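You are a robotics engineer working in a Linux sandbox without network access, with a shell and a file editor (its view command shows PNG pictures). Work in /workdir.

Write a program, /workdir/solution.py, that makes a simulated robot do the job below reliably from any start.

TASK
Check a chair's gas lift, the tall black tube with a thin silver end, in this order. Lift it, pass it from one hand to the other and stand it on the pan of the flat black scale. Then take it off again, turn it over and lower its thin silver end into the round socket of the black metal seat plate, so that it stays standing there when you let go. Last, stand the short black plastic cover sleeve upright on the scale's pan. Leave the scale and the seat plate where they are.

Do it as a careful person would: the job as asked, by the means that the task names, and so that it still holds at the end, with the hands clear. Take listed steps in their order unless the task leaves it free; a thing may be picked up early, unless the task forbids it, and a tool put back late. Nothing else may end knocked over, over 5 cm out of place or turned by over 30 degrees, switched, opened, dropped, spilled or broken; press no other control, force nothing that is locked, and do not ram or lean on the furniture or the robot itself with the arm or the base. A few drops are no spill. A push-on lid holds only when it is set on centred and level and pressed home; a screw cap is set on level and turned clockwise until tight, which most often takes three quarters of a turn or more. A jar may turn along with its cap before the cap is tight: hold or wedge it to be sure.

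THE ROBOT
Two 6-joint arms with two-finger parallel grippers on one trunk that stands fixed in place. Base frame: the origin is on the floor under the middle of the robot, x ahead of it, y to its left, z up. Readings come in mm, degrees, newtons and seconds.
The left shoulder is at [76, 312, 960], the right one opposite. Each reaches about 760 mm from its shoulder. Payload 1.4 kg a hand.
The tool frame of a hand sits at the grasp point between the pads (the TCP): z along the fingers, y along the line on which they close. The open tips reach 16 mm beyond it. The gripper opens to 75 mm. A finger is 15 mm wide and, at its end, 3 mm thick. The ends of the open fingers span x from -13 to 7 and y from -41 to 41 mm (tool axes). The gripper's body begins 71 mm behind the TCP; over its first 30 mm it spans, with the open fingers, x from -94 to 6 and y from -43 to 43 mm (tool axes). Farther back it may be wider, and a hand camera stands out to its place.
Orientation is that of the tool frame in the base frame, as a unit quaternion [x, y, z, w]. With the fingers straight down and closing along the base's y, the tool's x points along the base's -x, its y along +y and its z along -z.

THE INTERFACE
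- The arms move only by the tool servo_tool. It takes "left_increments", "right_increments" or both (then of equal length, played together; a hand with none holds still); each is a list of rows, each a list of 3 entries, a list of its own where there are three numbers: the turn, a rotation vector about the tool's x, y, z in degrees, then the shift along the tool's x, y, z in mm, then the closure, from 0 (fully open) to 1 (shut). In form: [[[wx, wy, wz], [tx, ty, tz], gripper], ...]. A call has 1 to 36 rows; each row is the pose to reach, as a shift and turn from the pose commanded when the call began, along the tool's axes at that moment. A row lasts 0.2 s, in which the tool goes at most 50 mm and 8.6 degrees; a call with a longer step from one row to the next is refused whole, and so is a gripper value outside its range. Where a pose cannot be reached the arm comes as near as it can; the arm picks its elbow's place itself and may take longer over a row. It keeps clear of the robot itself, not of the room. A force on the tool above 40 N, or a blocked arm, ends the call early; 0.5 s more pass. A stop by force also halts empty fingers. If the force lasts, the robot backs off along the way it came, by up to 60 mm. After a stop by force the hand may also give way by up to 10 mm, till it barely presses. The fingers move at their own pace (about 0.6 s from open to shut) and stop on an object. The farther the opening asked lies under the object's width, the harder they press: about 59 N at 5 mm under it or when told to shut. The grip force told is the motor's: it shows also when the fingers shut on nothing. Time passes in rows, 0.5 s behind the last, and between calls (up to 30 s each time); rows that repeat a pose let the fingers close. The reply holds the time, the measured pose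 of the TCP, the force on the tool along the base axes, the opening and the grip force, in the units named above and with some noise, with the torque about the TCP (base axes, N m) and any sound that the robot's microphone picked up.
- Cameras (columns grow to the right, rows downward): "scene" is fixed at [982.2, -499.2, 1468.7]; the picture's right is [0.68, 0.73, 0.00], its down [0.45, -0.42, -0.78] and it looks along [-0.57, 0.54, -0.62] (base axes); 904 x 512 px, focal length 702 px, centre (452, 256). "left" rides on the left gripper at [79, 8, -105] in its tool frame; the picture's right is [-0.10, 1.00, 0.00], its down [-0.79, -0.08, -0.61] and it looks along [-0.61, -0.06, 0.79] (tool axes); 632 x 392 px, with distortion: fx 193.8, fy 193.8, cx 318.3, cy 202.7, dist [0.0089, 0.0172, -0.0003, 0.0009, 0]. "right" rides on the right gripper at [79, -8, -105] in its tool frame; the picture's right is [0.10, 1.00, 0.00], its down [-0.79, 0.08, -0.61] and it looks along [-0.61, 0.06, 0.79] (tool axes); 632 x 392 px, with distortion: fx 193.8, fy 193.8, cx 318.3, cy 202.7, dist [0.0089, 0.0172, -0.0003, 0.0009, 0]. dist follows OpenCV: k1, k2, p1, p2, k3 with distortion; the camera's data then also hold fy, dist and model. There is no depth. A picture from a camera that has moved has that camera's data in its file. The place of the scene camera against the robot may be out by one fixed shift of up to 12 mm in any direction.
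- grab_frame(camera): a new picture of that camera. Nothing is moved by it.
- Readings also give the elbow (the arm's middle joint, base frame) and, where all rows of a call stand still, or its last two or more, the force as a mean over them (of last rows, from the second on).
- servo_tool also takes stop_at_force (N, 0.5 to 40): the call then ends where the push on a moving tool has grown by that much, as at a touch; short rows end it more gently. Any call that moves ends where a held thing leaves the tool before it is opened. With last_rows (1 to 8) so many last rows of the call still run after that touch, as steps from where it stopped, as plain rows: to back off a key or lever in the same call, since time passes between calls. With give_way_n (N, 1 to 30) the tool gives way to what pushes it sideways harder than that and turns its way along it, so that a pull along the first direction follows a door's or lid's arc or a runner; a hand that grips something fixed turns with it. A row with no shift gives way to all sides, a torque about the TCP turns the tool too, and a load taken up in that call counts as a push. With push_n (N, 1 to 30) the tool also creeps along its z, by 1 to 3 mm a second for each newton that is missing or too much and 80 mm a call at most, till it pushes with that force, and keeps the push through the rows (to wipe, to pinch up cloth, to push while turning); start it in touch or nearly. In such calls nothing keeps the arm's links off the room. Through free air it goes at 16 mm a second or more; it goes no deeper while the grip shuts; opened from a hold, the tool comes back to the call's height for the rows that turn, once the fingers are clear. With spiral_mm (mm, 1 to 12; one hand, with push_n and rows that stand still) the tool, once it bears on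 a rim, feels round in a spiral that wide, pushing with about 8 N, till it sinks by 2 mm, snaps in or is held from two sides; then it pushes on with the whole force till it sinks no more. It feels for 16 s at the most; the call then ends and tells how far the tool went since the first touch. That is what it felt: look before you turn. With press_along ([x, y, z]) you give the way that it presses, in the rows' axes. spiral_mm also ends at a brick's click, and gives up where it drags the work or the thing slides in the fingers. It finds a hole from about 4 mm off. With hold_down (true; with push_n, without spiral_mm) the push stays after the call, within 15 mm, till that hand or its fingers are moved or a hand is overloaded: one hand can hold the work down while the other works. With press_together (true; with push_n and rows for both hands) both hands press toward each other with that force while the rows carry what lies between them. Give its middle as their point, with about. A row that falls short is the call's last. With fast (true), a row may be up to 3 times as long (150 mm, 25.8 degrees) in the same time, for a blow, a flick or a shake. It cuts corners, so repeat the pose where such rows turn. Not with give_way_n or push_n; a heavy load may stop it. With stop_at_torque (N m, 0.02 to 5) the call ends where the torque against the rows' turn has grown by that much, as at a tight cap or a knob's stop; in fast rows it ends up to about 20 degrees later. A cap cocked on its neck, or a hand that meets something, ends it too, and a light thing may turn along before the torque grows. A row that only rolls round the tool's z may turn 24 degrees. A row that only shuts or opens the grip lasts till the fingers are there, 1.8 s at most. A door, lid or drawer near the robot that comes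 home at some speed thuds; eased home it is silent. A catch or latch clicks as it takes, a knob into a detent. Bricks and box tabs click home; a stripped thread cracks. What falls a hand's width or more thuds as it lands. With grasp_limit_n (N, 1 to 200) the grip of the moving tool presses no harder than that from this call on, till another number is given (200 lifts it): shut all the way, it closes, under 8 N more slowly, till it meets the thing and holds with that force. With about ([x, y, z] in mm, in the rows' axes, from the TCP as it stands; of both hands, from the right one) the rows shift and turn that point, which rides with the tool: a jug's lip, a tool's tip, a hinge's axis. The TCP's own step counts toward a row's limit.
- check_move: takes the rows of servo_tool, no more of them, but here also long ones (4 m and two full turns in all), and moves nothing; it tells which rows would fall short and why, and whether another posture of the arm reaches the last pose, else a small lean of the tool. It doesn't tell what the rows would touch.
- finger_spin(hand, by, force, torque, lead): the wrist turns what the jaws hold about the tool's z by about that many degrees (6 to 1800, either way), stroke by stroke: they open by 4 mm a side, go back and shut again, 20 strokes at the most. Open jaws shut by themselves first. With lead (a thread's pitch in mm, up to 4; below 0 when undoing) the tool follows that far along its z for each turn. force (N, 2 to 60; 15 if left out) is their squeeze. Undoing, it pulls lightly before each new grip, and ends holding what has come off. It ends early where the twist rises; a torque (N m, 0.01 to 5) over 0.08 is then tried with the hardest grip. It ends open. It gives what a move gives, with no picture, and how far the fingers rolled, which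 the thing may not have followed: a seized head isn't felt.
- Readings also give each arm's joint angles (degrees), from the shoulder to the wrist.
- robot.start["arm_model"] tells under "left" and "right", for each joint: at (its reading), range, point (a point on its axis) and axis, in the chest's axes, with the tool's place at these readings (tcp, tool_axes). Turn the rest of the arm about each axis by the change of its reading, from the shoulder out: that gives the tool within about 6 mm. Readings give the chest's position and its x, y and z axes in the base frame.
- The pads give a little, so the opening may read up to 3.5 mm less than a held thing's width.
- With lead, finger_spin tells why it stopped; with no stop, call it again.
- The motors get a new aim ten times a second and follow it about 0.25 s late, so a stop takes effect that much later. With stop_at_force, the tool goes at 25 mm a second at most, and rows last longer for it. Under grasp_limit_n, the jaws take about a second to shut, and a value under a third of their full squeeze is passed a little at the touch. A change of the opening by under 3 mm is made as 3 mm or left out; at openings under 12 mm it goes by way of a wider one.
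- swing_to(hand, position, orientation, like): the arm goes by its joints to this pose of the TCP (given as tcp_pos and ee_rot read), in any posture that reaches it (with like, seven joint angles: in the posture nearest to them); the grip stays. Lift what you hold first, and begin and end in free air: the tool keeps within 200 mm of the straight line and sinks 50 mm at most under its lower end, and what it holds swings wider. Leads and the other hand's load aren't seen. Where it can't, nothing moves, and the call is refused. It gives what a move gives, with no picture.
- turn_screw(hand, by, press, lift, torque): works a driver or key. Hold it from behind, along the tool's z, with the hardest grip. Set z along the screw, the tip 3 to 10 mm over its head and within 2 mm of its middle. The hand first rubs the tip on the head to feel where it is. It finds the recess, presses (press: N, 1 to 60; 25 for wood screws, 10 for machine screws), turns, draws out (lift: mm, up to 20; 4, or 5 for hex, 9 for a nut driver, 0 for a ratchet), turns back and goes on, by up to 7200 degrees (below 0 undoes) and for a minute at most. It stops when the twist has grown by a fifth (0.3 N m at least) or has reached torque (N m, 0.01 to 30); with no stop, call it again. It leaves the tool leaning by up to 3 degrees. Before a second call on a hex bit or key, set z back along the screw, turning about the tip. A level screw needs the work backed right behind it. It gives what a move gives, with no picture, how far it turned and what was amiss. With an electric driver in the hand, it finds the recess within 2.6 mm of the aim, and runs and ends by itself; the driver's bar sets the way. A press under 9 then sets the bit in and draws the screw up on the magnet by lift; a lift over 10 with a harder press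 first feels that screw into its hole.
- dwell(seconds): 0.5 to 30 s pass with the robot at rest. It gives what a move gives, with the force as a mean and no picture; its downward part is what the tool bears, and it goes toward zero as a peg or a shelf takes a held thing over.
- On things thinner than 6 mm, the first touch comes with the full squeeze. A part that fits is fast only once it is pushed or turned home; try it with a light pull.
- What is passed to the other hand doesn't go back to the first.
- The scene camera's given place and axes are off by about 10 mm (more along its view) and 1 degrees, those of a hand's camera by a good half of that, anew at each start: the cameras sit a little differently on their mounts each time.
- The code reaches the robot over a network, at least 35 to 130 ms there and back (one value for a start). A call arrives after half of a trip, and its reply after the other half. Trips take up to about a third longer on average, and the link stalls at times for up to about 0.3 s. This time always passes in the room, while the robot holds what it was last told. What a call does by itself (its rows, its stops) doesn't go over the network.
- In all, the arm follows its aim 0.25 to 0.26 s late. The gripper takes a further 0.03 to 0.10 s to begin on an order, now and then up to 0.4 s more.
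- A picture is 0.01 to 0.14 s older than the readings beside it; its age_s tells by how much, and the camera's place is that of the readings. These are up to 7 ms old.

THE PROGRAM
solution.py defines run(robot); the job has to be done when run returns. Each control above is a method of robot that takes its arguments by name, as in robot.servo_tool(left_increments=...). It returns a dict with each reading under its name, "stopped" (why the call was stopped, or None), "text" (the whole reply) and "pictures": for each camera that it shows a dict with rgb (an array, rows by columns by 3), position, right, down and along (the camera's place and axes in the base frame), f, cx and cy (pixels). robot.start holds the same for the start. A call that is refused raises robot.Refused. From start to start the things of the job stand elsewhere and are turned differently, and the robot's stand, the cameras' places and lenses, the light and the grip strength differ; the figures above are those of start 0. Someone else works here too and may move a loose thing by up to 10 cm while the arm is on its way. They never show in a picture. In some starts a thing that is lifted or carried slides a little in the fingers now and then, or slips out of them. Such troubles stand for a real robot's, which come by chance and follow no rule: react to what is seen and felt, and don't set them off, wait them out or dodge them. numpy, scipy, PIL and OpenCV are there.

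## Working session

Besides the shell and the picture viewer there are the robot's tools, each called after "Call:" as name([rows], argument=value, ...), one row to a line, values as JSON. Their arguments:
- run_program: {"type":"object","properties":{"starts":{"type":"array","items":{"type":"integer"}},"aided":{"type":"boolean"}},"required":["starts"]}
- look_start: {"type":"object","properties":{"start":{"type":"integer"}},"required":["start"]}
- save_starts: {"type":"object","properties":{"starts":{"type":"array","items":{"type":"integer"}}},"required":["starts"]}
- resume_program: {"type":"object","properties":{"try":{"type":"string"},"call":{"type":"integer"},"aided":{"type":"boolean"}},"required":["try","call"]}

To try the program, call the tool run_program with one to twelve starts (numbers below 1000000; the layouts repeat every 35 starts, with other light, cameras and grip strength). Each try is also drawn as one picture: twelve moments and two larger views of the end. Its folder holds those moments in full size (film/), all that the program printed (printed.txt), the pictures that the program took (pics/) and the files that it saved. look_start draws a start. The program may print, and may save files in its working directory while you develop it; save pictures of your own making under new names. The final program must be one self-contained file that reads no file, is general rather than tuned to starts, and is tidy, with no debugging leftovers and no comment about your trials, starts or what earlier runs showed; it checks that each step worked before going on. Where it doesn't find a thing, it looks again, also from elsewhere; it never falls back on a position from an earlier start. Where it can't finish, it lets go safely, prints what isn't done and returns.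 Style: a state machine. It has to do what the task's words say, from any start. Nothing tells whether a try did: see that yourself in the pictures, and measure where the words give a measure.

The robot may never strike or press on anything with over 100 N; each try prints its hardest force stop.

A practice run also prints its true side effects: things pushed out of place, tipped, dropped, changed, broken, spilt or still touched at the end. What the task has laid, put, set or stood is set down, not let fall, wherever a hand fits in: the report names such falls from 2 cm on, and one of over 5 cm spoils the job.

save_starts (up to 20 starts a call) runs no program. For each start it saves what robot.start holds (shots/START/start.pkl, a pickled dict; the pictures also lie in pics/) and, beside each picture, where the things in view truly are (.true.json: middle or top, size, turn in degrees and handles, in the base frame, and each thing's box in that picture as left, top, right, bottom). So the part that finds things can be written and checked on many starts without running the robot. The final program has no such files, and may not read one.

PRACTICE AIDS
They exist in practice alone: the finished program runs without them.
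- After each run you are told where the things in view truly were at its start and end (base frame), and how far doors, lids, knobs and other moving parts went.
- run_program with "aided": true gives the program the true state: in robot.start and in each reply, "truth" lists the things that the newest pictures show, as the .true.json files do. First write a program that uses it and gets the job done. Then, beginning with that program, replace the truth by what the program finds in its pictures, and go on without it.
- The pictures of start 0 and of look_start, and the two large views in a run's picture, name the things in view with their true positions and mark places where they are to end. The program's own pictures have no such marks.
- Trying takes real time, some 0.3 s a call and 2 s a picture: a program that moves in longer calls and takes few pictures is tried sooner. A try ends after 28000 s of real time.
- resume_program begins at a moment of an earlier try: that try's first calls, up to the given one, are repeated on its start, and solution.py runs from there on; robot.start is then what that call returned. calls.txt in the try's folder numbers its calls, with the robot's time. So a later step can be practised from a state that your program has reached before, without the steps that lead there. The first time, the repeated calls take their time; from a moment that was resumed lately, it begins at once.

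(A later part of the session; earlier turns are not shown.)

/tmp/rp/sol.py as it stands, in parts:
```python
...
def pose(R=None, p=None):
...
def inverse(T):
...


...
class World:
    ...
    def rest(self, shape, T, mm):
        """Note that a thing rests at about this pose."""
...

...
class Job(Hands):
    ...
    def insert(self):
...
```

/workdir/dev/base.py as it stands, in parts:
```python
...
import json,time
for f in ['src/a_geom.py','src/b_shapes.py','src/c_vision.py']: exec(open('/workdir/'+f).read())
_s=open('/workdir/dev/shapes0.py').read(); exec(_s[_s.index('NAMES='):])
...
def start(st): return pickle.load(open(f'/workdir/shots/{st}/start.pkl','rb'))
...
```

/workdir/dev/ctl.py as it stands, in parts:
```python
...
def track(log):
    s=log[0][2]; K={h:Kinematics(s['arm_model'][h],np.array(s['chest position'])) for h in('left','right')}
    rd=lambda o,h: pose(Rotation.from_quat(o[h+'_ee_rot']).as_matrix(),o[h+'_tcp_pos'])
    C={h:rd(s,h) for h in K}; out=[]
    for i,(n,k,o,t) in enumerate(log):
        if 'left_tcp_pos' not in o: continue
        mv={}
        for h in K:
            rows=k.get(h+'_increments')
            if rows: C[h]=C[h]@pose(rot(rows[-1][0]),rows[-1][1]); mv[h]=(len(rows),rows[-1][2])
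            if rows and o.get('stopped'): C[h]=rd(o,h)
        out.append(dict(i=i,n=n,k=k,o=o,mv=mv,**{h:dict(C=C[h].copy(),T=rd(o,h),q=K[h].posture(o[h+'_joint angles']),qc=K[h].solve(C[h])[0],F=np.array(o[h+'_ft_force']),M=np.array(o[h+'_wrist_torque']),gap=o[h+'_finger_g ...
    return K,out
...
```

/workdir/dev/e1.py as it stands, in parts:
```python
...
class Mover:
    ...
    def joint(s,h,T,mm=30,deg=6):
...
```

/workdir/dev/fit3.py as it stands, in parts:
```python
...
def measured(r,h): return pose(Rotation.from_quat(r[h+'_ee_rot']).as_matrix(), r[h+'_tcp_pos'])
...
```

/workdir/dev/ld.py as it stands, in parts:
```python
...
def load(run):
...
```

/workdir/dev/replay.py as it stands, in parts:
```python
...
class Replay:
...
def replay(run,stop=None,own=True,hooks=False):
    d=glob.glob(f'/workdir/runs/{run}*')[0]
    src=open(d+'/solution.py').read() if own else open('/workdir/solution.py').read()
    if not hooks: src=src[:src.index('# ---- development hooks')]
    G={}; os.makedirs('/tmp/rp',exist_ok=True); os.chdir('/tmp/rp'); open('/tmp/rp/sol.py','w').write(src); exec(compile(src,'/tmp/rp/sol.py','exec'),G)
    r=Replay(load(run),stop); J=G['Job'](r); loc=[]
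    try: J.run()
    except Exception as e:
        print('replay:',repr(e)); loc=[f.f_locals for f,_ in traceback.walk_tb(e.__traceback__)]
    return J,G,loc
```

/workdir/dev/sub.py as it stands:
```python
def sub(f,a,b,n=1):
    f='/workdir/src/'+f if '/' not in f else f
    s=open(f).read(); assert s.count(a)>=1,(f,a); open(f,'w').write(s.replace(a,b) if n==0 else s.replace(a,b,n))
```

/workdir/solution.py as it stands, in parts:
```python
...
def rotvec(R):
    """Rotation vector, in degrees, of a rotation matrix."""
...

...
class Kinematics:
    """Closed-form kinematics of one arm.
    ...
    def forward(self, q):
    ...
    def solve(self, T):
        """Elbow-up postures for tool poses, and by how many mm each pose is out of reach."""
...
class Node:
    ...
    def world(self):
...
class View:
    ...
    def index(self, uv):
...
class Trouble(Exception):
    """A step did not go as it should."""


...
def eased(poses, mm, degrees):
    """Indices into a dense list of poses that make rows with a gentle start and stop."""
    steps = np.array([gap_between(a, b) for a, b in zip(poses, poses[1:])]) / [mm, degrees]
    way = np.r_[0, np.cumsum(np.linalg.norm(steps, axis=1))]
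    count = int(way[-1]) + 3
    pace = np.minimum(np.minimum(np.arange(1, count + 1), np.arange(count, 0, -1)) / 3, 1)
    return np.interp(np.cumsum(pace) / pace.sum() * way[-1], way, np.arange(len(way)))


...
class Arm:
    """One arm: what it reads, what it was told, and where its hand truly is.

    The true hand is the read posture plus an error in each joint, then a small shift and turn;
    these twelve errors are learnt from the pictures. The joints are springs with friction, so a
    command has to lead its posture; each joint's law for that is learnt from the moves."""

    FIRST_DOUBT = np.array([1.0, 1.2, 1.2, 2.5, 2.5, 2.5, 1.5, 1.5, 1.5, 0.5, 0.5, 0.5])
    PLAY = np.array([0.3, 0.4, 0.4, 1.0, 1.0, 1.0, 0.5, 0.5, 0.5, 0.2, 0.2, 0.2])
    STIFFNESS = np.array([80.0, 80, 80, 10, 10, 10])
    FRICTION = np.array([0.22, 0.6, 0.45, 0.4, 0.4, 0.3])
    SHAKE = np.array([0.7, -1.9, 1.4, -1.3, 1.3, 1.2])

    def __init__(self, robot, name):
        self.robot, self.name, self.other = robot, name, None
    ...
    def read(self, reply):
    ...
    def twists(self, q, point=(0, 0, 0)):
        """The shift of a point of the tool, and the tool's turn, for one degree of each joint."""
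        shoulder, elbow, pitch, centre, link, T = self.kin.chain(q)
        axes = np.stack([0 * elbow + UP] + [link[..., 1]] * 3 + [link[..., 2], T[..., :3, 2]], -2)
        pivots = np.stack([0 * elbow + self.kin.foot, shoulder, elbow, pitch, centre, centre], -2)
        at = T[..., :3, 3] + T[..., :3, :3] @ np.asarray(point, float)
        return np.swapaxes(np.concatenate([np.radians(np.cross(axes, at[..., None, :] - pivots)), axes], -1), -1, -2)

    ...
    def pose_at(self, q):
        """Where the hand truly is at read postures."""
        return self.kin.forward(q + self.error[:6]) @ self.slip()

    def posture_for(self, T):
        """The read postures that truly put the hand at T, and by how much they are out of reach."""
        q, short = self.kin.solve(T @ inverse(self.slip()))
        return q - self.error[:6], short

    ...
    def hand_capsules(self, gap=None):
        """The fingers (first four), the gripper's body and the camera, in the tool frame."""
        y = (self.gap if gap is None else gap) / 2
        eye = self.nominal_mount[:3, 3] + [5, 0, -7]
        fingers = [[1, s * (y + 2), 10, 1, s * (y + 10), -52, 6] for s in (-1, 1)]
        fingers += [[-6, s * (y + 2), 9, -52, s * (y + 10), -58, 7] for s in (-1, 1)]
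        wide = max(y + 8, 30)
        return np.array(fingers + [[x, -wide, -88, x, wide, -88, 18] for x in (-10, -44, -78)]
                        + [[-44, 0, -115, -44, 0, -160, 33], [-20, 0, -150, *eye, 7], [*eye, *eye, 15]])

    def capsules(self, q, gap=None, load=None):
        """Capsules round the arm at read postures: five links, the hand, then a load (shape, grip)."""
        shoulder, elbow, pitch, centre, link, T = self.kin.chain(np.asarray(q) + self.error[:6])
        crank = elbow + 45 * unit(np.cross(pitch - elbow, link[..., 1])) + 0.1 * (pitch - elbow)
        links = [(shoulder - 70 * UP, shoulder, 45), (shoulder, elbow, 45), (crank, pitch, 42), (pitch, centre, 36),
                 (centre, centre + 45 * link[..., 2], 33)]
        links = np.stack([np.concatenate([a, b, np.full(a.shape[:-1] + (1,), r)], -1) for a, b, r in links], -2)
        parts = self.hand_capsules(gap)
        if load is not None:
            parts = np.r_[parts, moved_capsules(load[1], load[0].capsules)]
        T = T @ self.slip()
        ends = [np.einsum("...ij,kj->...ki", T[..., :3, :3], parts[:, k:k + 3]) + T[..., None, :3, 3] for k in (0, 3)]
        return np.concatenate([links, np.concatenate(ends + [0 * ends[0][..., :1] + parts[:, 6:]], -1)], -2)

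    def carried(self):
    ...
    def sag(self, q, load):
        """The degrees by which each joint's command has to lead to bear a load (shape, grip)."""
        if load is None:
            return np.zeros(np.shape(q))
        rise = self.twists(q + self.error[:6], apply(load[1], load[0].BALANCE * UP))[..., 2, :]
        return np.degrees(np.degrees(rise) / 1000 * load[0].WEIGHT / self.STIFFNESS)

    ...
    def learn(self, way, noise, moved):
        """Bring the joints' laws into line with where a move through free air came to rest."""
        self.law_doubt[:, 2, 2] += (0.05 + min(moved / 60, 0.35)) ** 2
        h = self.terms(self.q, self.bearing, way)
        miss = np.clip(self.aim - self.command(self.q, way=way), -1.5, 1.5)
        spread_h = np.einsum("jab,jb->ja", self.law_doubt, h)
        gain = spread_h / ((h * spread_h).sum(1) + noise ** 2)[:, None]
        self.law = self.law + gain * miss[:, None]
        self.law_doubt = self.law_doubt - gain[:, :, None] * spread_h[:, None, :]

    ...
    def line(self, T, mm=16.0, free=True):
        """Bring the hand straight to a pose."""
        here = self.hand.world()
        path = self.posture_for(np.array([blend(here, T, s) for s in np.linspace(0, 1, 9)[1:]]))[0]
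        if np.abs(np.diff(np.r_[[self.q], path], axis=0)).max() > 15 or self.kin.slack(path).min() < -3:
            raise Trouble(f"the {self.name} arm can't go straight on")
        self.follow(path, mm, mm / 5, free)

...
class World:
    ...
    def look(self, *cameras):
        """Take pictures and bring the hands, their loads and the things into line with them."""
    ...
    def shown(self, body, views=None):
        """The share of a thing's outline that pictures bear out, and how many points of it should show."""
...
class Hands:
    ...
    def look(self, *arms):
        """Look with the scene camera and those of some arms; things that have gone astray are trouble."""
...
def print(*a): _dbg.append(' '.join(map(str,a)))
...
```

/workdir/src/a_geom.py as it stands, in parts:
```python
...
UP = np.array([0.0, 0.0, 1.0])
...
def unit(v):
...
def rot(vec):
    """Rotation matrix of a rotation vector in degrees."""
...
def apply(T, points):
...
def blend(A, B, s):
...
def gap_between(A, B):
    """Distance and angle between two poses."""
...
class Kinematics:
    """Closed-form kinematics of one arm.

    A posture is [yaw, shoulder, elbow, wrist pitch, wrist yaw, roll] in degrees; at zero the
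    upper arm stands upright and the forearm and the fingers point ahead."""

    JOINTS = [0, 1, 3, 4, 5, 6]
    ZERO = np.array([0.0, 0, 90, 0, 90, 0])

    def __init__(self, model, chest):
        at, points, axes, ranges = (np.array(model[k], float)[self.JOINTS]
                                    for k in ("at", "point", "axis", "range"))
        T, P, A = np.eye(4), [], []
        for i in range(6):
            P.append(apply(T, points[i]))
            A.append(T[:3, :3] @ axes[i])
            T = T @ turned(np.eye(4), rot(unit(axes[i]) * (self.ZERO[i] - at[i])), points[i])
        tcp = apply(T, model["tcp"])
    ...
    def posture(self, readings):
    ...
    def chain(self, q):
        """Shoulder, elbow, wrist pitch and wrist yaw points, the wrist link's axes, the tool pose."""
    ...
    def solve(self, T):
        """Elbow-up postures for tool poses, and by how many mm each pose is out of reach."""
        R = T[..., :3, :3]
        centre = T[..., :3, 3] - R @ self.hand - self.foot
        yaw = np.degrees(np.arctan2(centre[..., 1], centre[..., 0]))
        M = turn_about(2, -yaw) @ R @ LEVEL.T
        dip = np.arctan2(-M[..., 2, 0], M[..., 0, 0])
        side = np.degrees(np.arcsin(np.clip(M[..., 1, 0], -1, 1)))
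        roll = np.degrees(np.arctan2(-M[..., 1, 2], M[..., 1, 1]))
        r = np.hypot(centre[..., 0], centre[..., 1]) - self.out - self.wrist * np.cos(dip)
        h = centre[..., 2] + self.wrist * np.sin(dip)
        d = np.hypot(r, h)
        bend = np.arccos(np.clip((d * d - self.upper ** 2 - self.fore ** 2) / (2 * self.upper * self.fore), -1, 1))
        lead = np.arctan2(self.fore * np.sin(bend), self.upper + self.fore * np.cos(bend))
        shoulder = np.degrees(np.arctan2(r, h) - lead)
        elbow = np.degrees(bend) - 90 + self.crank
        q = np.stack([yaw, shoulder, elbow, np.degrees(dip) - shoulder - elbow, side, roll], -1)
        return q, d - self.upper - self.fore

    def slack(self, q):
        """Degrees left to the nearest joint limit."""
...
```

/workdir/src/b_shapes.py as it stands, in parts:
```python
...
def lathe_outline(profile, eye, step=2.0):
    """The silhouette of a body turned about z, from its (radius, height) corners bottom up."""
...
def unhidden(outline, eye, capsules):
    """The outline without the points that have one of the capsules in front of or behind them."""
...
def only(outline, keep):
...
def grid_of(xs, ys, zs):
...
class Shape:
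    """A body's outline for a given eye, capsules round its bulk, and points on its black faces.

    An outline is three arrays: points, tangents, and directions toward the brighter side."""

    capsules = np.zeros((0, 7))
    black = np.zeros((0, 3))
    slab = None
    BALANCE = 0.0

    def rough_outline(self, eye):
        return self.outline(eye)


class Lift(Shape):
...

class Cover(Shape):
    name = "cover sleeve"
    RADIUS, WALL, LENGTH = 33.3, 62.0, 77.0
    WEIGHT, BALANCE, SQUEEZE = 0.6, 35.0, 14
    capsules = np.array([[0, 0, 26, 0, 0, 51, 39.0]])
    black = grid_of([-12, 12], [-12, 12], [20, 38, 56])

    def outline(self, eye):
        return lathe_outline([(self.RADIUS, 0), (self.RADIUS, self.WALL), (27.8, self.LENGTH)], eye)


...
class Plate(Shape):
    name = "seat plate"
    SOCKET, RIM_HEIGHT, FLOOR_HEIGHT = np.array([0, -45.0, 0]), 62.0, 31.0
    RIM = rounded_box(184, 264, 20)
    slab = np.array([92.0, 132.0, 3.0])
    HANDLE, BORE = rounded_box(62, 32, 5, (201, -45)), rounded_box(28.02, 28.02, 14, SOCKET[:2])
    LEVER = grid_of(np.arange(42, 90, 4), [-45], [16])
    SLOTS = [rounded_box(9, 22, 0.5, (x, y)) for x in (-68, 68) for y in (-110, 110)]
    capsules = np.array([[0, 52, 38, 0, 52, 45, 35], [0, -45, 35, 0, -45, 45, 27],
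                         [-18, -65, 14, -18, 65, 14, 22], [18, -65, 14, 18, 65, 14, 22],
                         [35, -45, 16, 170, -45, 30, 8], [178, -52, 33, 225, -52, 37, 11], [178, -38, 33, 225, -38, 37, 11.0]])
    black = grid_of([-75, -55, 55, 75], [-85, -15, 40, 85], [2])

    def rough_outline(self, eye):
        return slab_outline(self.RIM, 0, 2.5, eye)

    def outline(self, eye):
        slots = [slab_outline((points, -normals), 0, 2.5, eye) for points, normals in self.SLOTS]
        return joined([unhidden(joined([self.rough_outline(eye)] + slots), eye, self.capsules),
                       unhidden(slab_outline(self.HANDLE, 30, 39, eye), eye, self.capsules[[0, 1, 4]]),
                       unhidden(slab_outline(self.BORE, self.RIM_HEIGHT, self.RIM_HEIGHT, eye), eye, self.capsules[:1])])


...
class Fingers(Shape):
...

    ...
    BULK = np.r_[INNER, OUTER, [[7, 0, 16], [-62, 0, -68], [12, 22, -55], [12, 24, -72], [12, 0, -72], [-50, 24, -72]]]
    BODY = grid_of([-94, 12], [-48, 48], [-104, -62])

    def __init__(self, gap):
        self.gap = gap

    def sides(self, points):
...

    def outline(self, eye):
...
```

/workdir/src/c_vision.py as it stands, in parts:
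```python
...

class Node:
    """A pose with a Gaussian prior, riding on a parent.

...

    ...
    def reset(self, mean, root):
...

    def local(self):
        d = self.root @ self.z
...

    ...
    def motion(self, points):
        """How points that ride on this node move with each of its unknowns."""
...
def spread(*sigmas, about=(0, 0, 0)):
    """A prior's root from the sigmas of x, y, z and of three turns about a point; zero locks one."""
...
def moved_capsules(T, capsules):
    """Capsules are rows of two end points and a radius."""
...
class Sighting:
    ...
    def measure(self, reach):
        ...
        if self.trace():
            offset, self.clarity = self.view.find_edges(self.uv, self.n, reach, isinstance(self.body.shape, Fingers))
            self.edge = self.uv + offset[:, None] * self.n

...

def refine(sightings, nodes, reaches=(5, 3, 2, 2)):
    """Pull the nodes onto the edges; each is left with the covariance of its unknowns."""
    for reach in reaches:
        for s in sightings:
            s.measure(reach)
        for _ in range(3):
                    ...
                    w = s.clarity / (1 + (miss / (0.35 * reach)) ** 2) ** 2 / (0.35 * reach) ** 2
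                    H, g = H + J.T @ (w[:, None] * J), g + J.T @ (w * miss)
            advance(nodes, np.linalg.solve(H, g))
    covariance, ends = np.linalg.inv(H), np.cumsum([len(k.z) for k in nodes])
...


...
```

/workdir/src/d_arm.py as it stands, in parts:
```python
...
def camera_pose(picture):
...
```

View /workdir/pics/t.png

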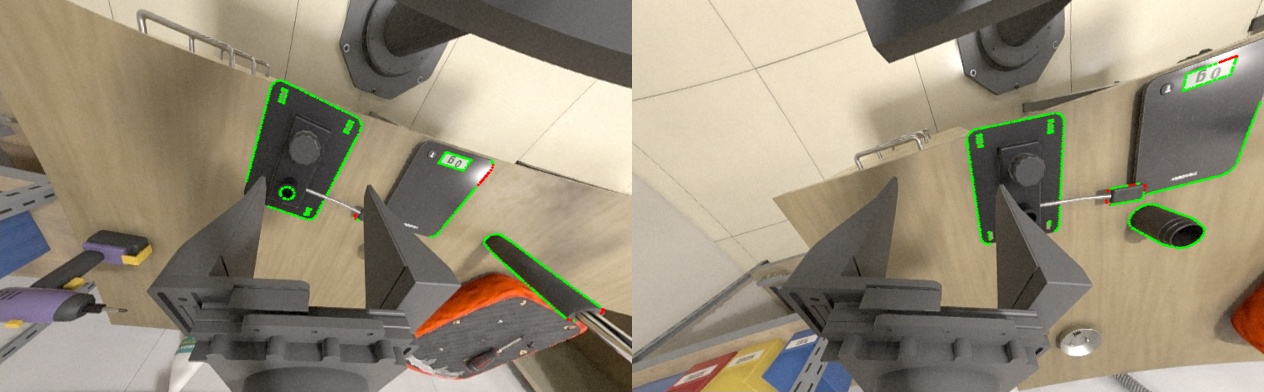

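```bash
cd /workdir/dev; cat > rows.py <<'E'
from replay import *
run=sys.argv[1]; d=glob.glob(f'/workdir/runs/{run}*')[0]
src=open(d+'/solution.py').read(); src=src[:src.index('# ---- development hooks')]
G={}; exec(src,G); W=G['World']; look=W.look; rows=[]
def lk(w,*c):
    look(w,*c)
    for n in c:
        a=w.arms[n]; sh=[w.shown(b,[w.views[n]]) for b in w.things.values() if b is not a.load]
        hits=sum(np.prod(s) for s in sh); count=sum(s[1] for s in sh)
        rows.append(dict(arm=n,i=len(w.robot.log)-1,q=a.q.copy(),T=a.hand.world(),cov=a.hand.root@a.hand.root.T,hits=hits,count=count,bearing=a.bearing,sag=a.sag(a.q,a.carried())*a.bearing))
W.look=lk
try: G['Job'](Replay(load(run))).run()
except Exception as e: pass
pickle.dump(rows,open(f'/workdir/dev/rows/{run}.pk','wb'))
E
mkdir -p rows; ls ../runs | grep '^00[89]' | xargs -P2 -n1 python3 rows.py
cat > efit.py <<'E'
from ctl import *
import os
np.set_printoptions(precision=1,suppress=True,linewidth=220,formatter={'float':lambda x:f'{x:5.1f}'})
s=start(0); K={h:Kinematics(s['arm_model'][h],np.array(s['chest position'])) for h in('left','right')}
from scipy.optimize import least_squares
out=[]
for f in sorted(glob.glob('/workdir/dev/rows/*.pk')):
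    rows=pickle.load(open(f,'rb'))
    for h in K:
        R=[];
        for r in rows:
            if r['arm']==h and r['bearing']==0 and r['hits']>140 and r['hits']>.6*r['count'] and (not R or np.abs(r['q']-R[-1]['q']).max()>10): R.append(r)
        if len(R)<4: continue
        def res(x,w=True):
            o=[]
            for r in R:
                T=K[h].forward(r['q']+x[:6]); e=np.r_[r['T'][:3,3]-T[:3,3]-x[6:9],rotvec(r['T'][:3,:3]@T[:3,:3].T)]
                o.append(np.linalg.solve(np.linalg.cholesky(r['cov']+np.diag([1.5]*3+[.3]*3)**2),e) if w else e)
            return np.r_[np.concatenate(o),x/np.r_[[3]*6,[30]*3]] if w else np.array(o)
        x=least_squares(res,np.zeros(9)).x; e=res(x,False); out.append((h,x))
        q0=np.array([0,10,-5,85,0,0.]); c0=K[h].forward(q0)[:3,3]-K[h].forward(q0+x[:6])[:3,3]
        print(os.path.basename(f)[:11],h[0],len(R),'d',x[:6],'c',x[6:],'pred',c0,'rms',np.sqrt((e**2).mean(0)))
E
python3 efit.py
```

```text
008_start5. l 8 d [ -0.4   0.2   0.1   2.7   1.0  -0.1] c [ 10.5  -0.4  -0.9] pred [ 11.2  -1.1  -1.4] rms [  0.9   1.1   0.9   0.2   0.4   0.2]
008_start5. r 9 d [ -0.7  -0.6   1.0  -1.9   2.1   1.0] c [ -3.2  -3.0   0.7] pred [ -3.6  -3.3   2.2] rms [  0.6   2.7   1.3   0.4   0.6   0.3]
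009_start11 l 4 d [ -0.1  -0.2   0.2  -1.6  -0.9  -3.1] c [ -5.4   4.6  -0.4] pred [ -6.0   5.7   1.0] rms [  0.6   0.7   0.9   0.1   0.1   0.0]
009_start11 r 4 d [ -0.2   0.3  -0.2   0.1   0.4   0.3] c [ -0.5  -1.4  -1.5] pred [ -0.6  -0.6   0.4] rms [  0.3   0.6   0.3   0.3   0.4   0.2]
009_start13 l 4 d [ -0.3  -0.2   1.3   2.5  -0.0  -0.6] c [ 15.1   2.7  -0.6] pred [ 15.1   2.0   1.2] rms [  0.6   0.9   0.7   0.3   0.1   0.2]
009_start13 r 8 d [ -0.4  -0.0   0.5  -0.6   0.9  -2.1] c [ -1.0   0.5   0.9] pred [ -0.9   1.0   2.0] rms [  1.0   0.7   2.0   0.3   0.4   0.2]
009_start15 l 4 d [ -0.7   0.4  -0.1   1.7   0.6  -0.7] c [  7.6   4.9   0.0] pred [  6.2   1.9  -0.2] rms [  0.8   0.9   0.2   0.1   0.1   0.3]
009_start15 r 9 d [ -0.4   0.2   0.6  -2.0   0.8  -0.3] c [ -5.5  -1.4   2.7] pred [ -6.7   0.0   4.4] rms [  1.3   2.2   1.1   0.5   0.5   0.3]
009_start6. l 7 d [ -0.5  -0.1  -0.0  -2.5   0.9  -0.4] c [-10.0   2.3   0.4] pred [-10.4  -0.1   1.1] rms [  1.6   1.1   0.9   0.2   0.2   0.2]
009_start6. r 9 d [ -0.0   0.0  -0.4   3.5   0.6  -2.0] c [ 11.5  -0.7  -5.1] pred [ 13.3   0.0  -4.3] rms [  2.0   0.8   2.3   0.4   0.4   0.3]
```

```bash
cd /workdir; python3 - <<'E'
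import cv2,numpy as np,glob,json,collections
ims=[cv2.copyMakeBorder(cv2.imread(f),2,2,2,2,0,value=(0,0,255)) for f in sorted(glob.glob('runs/00[89]*/bare.png'))]
S=np.vstack([np.hstack(ims[:4]),np.hstack(ims[4:]+[ims[0]*0])])
cv2.imwrite('pics/t.png',cv2.resize(S,None,fx=2.5,fy=2.5,interpolation=cv2.INTER_NEAREST))
D=collections.defaultdict(list)
for st in range(35):
    seen={}
    for f in glob.glob(f'shots/{st}/**/*.true.json',recursive=True):
        j=json.load(open(f)); j=j if isinstance(j,list) else j.get('things',j)
        for t in j: seen[t['name']]=t
    for n,t in seen.items():
        c=np.array(t.get('centre',t.get('top'))); D[n].append((st,c,t.get('size')))
for n,v in D.items():
    if any(k in n for k in('lift','scale','plate','knob','lever','sleeve')): continue
    c=np.array([x[1] for x in v]); d=np.minimum(np.hypot(c[:,0]-60,c[:,1]-300),np.hypot(c[:,0]-60,c[:,1]+300))
    print(n,len(v),'x',c[:,0].min(),c[:,0].max(),'y',c[:,1].min(),c[:,1].max(),'z',c[0,2],v[0][2],'nearest',int(d.min()))
E
```

```text
short screw 1 x 553.0 553.0 y 418.0 418.0 z 790.0 [14.0, 14.0, 16.0] nearest 506
```

View /workdir/pics/t.png

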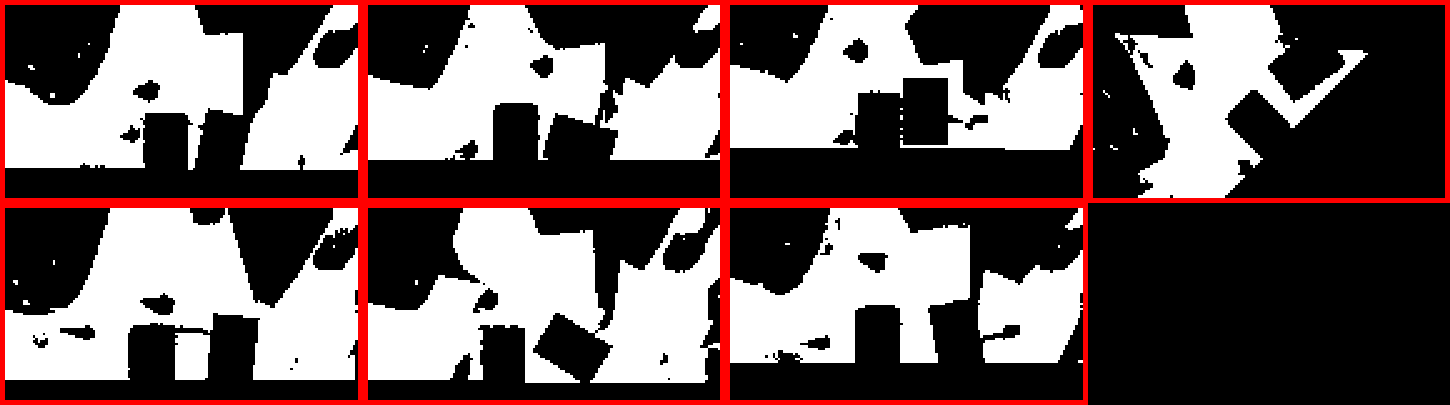

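```bash
cd /workdir/dev; cat > t8.py <<'E'
from ctl import *
np.set_printoptions(precision=2,suppress=True,linewidth=220)
exec(open('/workdir/src/d_arm.py').read())
for run in ('009_start13','009_start6'):
    log=load(run); s=log[0][2]; rd=lambda o,h: pose(Rotation.from_quat(o[h+'_ee_rot']).as_matrix(),o[h+'_tcp_pos'])
    M={h:inverse(rd(s,h))@camera_pose(s['pictures'][h]) for h in('left','right')}; out={0:[],1:[]}
    for n,k,o,t in log[1:]:
        if 'left_tcp_pos' in o: last=o
        elif k['camera']!='scene' and 'last' in dir():
            h=k['camera']; d=(camera_pose(o['pictures'][h])@inverse(M[h]))[:3,3]-last[h+'_tcp_pos']
            out[int(last[h+'_finger_gap']<70)].append(np.linalg.norm(d))
    del last
    for k in out: print(run,k,np.percentile(out[k],[25,50,75,90,100]))
print(log[-1][2].keys(), log[-1][2]['pictures'][log[-1][1]['camera']].keys())
E
python3 t8.py
```

```text
009_start13 0 [0.52 0.65 0.81 1.01 1.57]
009_start13 1 [0.47 0.59 0.72 1.01 1.65]
009_start6 0 [ 0.35  0.55  0.98  1.21 13.67]
009_start6 1 [0.48 1.04 1.25 1.62 7.43]
dict_keys(['stopped', 'text', 'taken', 'truth', 'pictures', 'real']) dict_keys(['position', 'right', 'down', 'along', 'f', 'cx', 'cy', 'fy', 'dist', 'model', 'age_s', 'rgb'])
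```

```bash
cd /workdir; cp -r src src_v2; python3 - <<'E'
import sys; sys.path.insert(0,'dev')
from sub import sub
# ---- kinematics: keep the elbow a little bent
sub('a_geom.py','''    ZERO = np.array([0.0, 0, 90, 0, 90, 0])
''','''    ZERO = np.array([0.0, 0, 90, 0, 90, 0])
    LEAST_BEND = np.radians(10)
''')
sub('a_geom.py','''        bend = np.arccos(np.clip((d * d - self.upper ** 2 - self.fore ** 2) / (2 * self.upper * self.fore), -1, 1))
        lead = np.arctan2(self.fore * np.sin(bend), self.upper + self.fore * np.cos(bend))
        shoulder = np.degrees(np.arctan2(r, h) - lead)
''','''        cosine = (d * d - self.upper ** 2 - self.fore ** 2) / (2 * self.upper * self.fore)
        bend = np.arccos(np.clip(cosine, -1, np.cos(self.LEAST_BEND)))
        across, along = self.fore * np.sin(bend), self.upper + self.fore * np.cos(bend)
        shoulder = np.degrees(np.arctan2(r, h) - np.arctan2(across, along))
''')
sub('a_geom.py','return q, d - self.upper - self.fore','return q, np.abs(d - np.hypot(across, along))')
# ---- shapes
sub('b_shapes.py','''    BALANCE = 0.0

''','''    BALANCE = 0.0
    either_way = False

''')
sub('b_shapes.py','''class Cover(Shape):''','''class Rod(Shape):
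    """The lift's thin end mirrors the room, so its edges may be lighter or darker."""

    either_way = True

    def outline(self, eye):
        rod = lathe_outline([(Lift.ROD, Lift.TUBE + 8), (Lift.ROD, Lift.LENGTH)], eye)
        return unhidden(only(rod, rod[0][:, 2] > Lift.TUBE + 8.5), eye, Lift.capsules[:1])


class Cover(Shape):''')
sub('b_shapes.py','''    LEVER = grid_of(np.arange(42, 90, 4), [-45], [16])
''','')
sub('b_shapes.py','''    BODY = grid_of([-94, 12], [-48, 48], [-104, -62])
''','''    BODY = grid_of([-94, 12], [-48, 48], [-104, -62])
    either_way = True
''')
# ---- vision
sub('c_vision.py','reach, isinstance(self.body.shape, Fingers))','reach, self.body.shape.either_way)')
sub('c_vision.py','''                    H, g = H + J.T @ (w[:, None] * J), g + J.T @ (w * miss)
''','''                    bias = EDGE_BIAS * np.c_[np.ones(len(w)), s.n]
                    both = np.c_[J, miss].T * w
                    sums = both @ np.c_[J, miss] - both @ bias @ np.linalg.solve((bias.T * w) @ bias + np.eye(3), (both @ bias).T)
                    H, g = H + sums[:-1, :-1], g + sums[:-1, -1]
''')
sub('c_vision.py','''def refine(sightings, nodes, reaches=(5, 3, 2, 2)):
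    """Pull the nodes onto the edges; each is left with the covariance of its unknowns."""
''','''def refine(sightings, nodes, reaches=(5, 3, 2, 2)):
    """Pull the nodes onto the edges; each is left with the covariance of its unknowns.

    A whole outline may look swollen or shifted by a part of a pixel, and that is allowed for."""
''')
sub('c_vision.py','''class Node:''','''EDGE_BIAS = np.array([0.5, 0.15, 0.15])


class Node:''')
sub('c_vision.py','''    def local(self):''','''    def measured(self, point, height, sigma):
        """Take in that a point which rides on this node is at some height."""
        h = self.motion(point[None])[0, 2]
        gain = self.covariance @ h / (h @ self.covariance @ h + sigma ** 2)
        self.z, self.covariance = self.z + gain * (height - point[2]), self.covariance - np.outer(gain, h @ self.covariance)

    def local(self):''')
E
cat > src/d_arm.py <<'E'


# ---------------------------------------------------------------- the arms

class Trouble(Exception):
    """A step did not go as it should."""


def camera_pose(picture):
    axes = np.column_stack([picture["right"], picture["down"], picture["along"]])
    return pose(Rotation.from_matrix(axes).as_matrix(), picture["position"])


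def between(a, b, step=2.5):
    return np.linspace(a, b, int(np.abs(b - a).max() / step) + 2)


def eased(poses, mm, degrees):
    """Indices into a dense list of poses that make rows with a gentle start and stop."""
    steps = np.array([gap_between(a, b) for a, b in zip(poses, poses[1:])]) / [mm, degrees]
    way = np.r_[0, np.cumsum(np.linalg.norm(steps, axis=1) + 1e-6)]
    count = int(way[-1]) + 3
    pace = np.minimum(np.minimum(np.arange(1, count + 1), np.arange(count, 0, -1)) / 3, 1)
    return np.interp(np.cumsum(pace) / pace.sum() * way[-1], way, np.arange(len(way)))


def play(commands, **options):
    """Send equally long lists of commanded postures, one for each arm that is to move, and come to rest."""
    arms = list(commands)
    commands = {arm: np.clip(np.r_[c, [c[-1]] * 2], arm.kin.low + 0.3, arm.kin.high - 0.3) for arm, c in commands.items()}
    for first in range(0, len(commands[arms[0]]), 36):
        chunks = {arm: commands[arm][first:first + 36] for arm in arms}
        rows = {arm.name + "_increments": arm.rows(chunks[arm]) for arm in arms}
        try:
            reply = arms[0].robot.servo_tool(**rows, **options)
        except arms[0].robot.Refused as refusal:
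            raise Trouble(f"a move was refused: {refusal}")
        for arm in (arms[0], arms[0].other):
            arm.read(reply)
        for arm in arms:
            arm.aim = arm.q if reply["stopped"] else chunks[arm][-1]
        if reply["stopped"]:
            raise Trouble(reply["stopped"])


class Arm:
    """One arm: what it reads, what it was told, and where its hand truly is.

    The true hand is the read posture plus an error in each joint, a shift of the whole and a
    small turn of the tool; these twelve errors are learnt from the pictures. They tend to cancel
    where the hand points down in front of the shoulder. The joints are springs with friction, so
    a command has to lead its posture; each joint's law for that is learnt from the moves."""

    HAND_DOWN = np.array([0, 10, -5, 85, 0, 0.0])
    FIRST_DOUBT = np.array([0.7, 0.7, 0.9, 3.0, 1.8, 2.0, 3.0, 3.0, 3.0, 0.4, 0.4, 0.4])
    PLAY = np.array([0.2, 0.25, 0.25, 0.6, 0.6, 0.6, 0.9, 0.9, 0.9, 0.15, 0.15, 0.15])
    STIFFNESS = np.array([80.0, 80, 80, 10, 10, 10])
    FRICTION = np.array([0.22, 0.6, 0.45, 0.4, 0.4, 0.3])
    TREMOR = np.array([0.5, -1.2, 0.9, -1.0, 1.0, 1.0])

    def __init__(self, robot, name):
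        self.robot, self.name, self.other = robot, name, None
        self.kin = Kinematics(robot.start["arm_model"][name], np.array(robot.start["chest position"]))
        root = np.diag(self.FIRST_DOUBT)
        root[6:9, :6] = -self.twists(self.HAND_DOWN)[:3] * self.FIRST_DOUBT[:6]
        self.error, self.doubt = np.zeros(12), root @ root.T
        self.law = np.c_[np.ones(6), self.FRICTION, np.full(6, 0.04), np.zeros(6)]
        self.law_doubt = np.tile(np.diag([0.08, 0.1, 0.03, 0.2]) ** 2, (6, 1, 1))
        self.closure, self.load, self.bearing, self.sample_view = 0.0, None, 0.0, None
        self.hand = Node(np.eye(4))
        self.read(robot.start)
        self.aim, self.seen_at = self.q, self.q
        self.nominal_mount = inverse(self.hand.world()) @ camera_pose(robot.start["pictures"][name])
        self.mount = Node(self.nominal_mount, spread(4.5, 4.5, 5.5, 0.35, 0.35, 0.35), self.hand)

    def read(self, reply):
        self.gap = reply[self.name + "_finger_gap"]
        q = self.kin.posture(reply[self.name + "_joint angles"])
        J = self.twists(q)[:3]
        self.q = q + J.T @ np.linalg.solve(J @ J.T + 4 * np.eye(3), reply[self.name + "_tcp_pos"] - self.kin.forward(q)[:3, 3])
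        self.place_hand()

    # -- where the hand truly is

    def twists(self, q, point=(0, 0, 0)):
        """The shift of a point of the tool, and the tool's turn, for one degree of each joint."""
        shoulder, elbow, pitch, centre, link, T = self.kin.chain(q)
        axes = np.stack([0 * elbow + UP] + [link[..., 1]] * 3 + [link[..., 2], T[..., :3, 2]], -2)
        pivots = np.stack([0 * elbow + self.kin.foot, shoulder, elbow, pitch, centre, centre], -2)
        at = T[..., :3, 3] + T[..., :3, :3] @ np.asarray(point, float)
        return np.swapaxes(np.concatenate([np.radians(np.cross(axes, at[..., None, :] - pivots)), axes], -1), -1, -2)

    def pose_at(self, q):
        """Where the hand truly is at read postures."""
        return pose(None, self.error[6:9]) @ self.kin.forward(q + self.error[:6]) @ pose(rot(self.error[9:]))

    def posture_for(self, T):
        """The read postures that truly put the hand at T, and by how much they are out of reach."""
        q, short = self.kin.solve(pose(None, -self.error[6:9]) @ T @ pose(rot(-self.error[9:])))
        return q - self.error[:6], short

    def place_hand(self):
        T = self.pose_at(self.q)
        self.doubt_root = np.linalg.cholesky(self.doubt)
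        ways = np.c_[self.twists(self.q + self.error[:6]), np.eye(6, 3), np.r_[np.zeros((3, 3)), T[:3, :3]]]
        self.hand.reset(T, ways @ self.doubt_root)

    def loosen(self, share):
        self.doubt = self.doubt + np.diag((share * self.PLAY) ** 2)
        self.place_hand()

    def before_looking(self):
        moved = np.abs(self.q - self.seen_at).max()
        self.loosen(min(0.05 + 0.25 * min(moved, 1) + moved / 40, 1.3))
        self.seen_at = self.q

    def after_looking(self):
        """Take over what was found out about the hand."""
        T = self.hand.world()
        self.error = self.error + self.doubt_root @ self.hand.z
        self.doubt = self.doubt_root @ self.hand.covariance @ self.doubt_root.T + 1e-6 * np.eye(12)
        bare = self.kin.forward(self.q + self.error[:6])
        self.error[6:] = np.r_[T[:3, 3] - bare[:3, 3], rotvec(bare[:3, :3].T @ T[:3, :3])]
        self.place_hand()

    # -- bulk

    def hand_capsules(self, gap=None):
        """The fingers (first four), the gripper's body and the camera, in the tool frame."""
        y = (self.gap if gap is None else gap) / 2
        eye = self.nominal_mount[:3, 3] + [5, 0, -7]
        fingers = [[1, s * (y + 2), 10, 1, s * (y + 10), -52, 6] for s in (-1, 1)]
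        fingers += [[-6, s * (y + 2), 9, -52, s * (y + 10), -58, 7] for s in (-1, 1)]
        wide = max(y + 8, 30)
        return np.array(fingers + [[x, -wide, -88, x, wide, -88, 18] for x in (-10, -44, -78)]
                        + [[-44, 0, -115, -44, 0, -160, 33], [-20, 0, -150, *eye, 7], [*eye, *eye, 15]])

    def capsules(self, q, gap=None, load=None):
        """Capsules round the arm at read postures: five links, the hand, then a load (shape, grip)."""
        shoulder, elbow, pitch, centre, link, _ = self.kin.chain(q + self.error[:6])
        pitch, centre = pitch + self.error[6:9], centre + self.error[6:9]
        crank = elbow + 45 * unit(np.cross(pitch - elbow, link[..., 1])) + 0.1 * (pitch - elbow)
        links = [(shoulder - 70 * UP, shoulder, 45), (shoulder, elbow, 45), (crank, pitch, 42), (pitch, centre, 36),
                 (centre, centre + 45 * link[..., 2], 33)]
        links = np.stack([np.concatenate([a, b, np.full(a.shape[:-1] + (1,), r)], -1) for a, b, r in links], -2)
        parts = self.hand_capsules(gap)
        if load is not None:
            parts = np.r_[parts, moved_capsules(load[1], load[0].capsules)]
        T = self.pose_at(q)
        ends = [np.einsum("...ij,kj->...ki", T[..., :3, :3], parts[:, k:k + 3]) + T[..., None, :3, 3] for k in (0, 3)]
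        return np.concatenate([links, np.concatenate(ends + [0 * ends[0][..., :1] + parts[:, 6:]], -1)], -2)

    def carried(self):
        return None if self.load is None else (self.load.shape, self.load.local())

    # -- moving

    def sag(self, q, load):
        """The degrees by which each joint's command has to lead to bear a load (shape, grip)."""
        if load is None:
            return np.zeros(np.shape(q))
        rise = self.twists(q + self.error[:6], apply(load[1], load[0].BALANCE * UP))[..., 2, :]
        return np.degrees(np.degrees(rise) / 1000 * load[0].WEIGHT / self.STIFFNESS)

    def terms(self, q, way):
        sag = self.sag(q, self.carried()) * self.bearing
        return np.stack([sag, 0 * sag + way, np.abs(sag) * way, 0 * sag + 1], -1)

    def command(self, q, way=0.0):
        """The commands that hold postures, with the borne share of the load, when reached going one way."""
        return q + (self.terms(q, way) * self.law).sum(-1)

    def learn(self, way, noise, moved):
        """Bring the joints' laws into line with where a move through free air came to rest."""
        miss = self.aim - self.command(self.q, way)
        if np.abs(miss).max() < 2.0:
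            self.law_doubt = self.law_doubt + np.diag([0, 0.3, 0, 1]) ** 2 * (0.08 + min(moved / 80, 0.25)) ** 2
            h = self.terms(self.q, way)
            spread_h = np.einsum("jab,jb->ja", self.law_doubt, h)
            gain = spread_h / ((h * spread_h).sum(1) + noise ** 2)[:, None]
            self.law = self.law + gain * miss[:, None]
            self.law[:, 1:3] = np.maximum(self.law[:, 1:3], [0.05, 0])
            self.law_doubt = self.law_doubt - gain[:, :, None] * spread_h[:, None, :]

    def rows(self, commands):
        steps = inverse(self.kin.forward(self.aim)) @ self.kin.forward(commands)
        return [[rotvec(step[:3, :3]).tolist(), step[:3, 3].tolist(), self.closure] for step in steps]

    def follow(self, path, mm=28.0, degrees=5.5, free=True):
        """Go through read postures; free says that nothing is touched on the way."""
        corners = np.r_[[self.q], path]
        dense = np.concatenate([[self.q]] + [between(a, b, 1.0)[1:] for a, b in zip(corners, corners[1:])])
        resting, anchor = self.command(self.q), self.q
        ways = [np.clip((self.aim - resting) / (self.command(self.q, 1.0) - resting), -1, 1)]
        for q in dense[1:]:
            moves = np.abs(q - anchor) > 0.04
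            ways.append(np.where(moves, np.sign(q - anchor), ways[-1]))
            anchor = np.where(moves, q, anchor)
        commands = np.r_[[self.aim], self.command(dense[1:], np.array(ways[1:]))]
        at = eased(self.kin.forward(commands), mm, degrees)
        play({self: np.column_stack([np.interp(at, np.arange(len(dense)), column) for column in commands.T])})
        if free:
            moved = np.abs(self.q - dense[0])
            self.learn(ways[-1], np.where(moved > 0.1, 0.03 + mm / 250, 0.2), moved.max())

    def line(self, T, mm=16.0, free=True):
        """Bring the hand straight to a pose."""
        here = self.hand.world()
        path = self.posture_for(np.array([blend(here, T, s) for s in np.linspace(0, 1, 13)[1:]]))[0]
        if np.abs(np.diff(np.r_[[self.q], path], axis=0)).max() > 18 or self.kin.slack(path).min() < -3:
            raise Trouble(f"the {self.name} arm can't go straight on")
        self.follow(path, mm, mm / 5, free)

    def tremble(self, count=10):
        """A dying tremor, which frees what sticks."""
        s = np.arange(count + 1)[:, None]
        play({self: self.aim + self.TREMOR * (-1) ** s * (1 - s / count)})

    def shift_load(self, bearing, T=None, count=7):
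        """Commands that take up or give off the load's weight, with the hand where it is or at T."""
        self.bearing = bearing
        self.loosen(1.0)
        return np.linspace(self.aim, self.command(self.q if T is None else self.posture_for(T)[0]), count + 1)[1:]

    def grip(self, closure, **options):
        self.closure = closure
        play({self: np.array([self.aim] * 4)}, **options)
E
```

```text
(no output)
```

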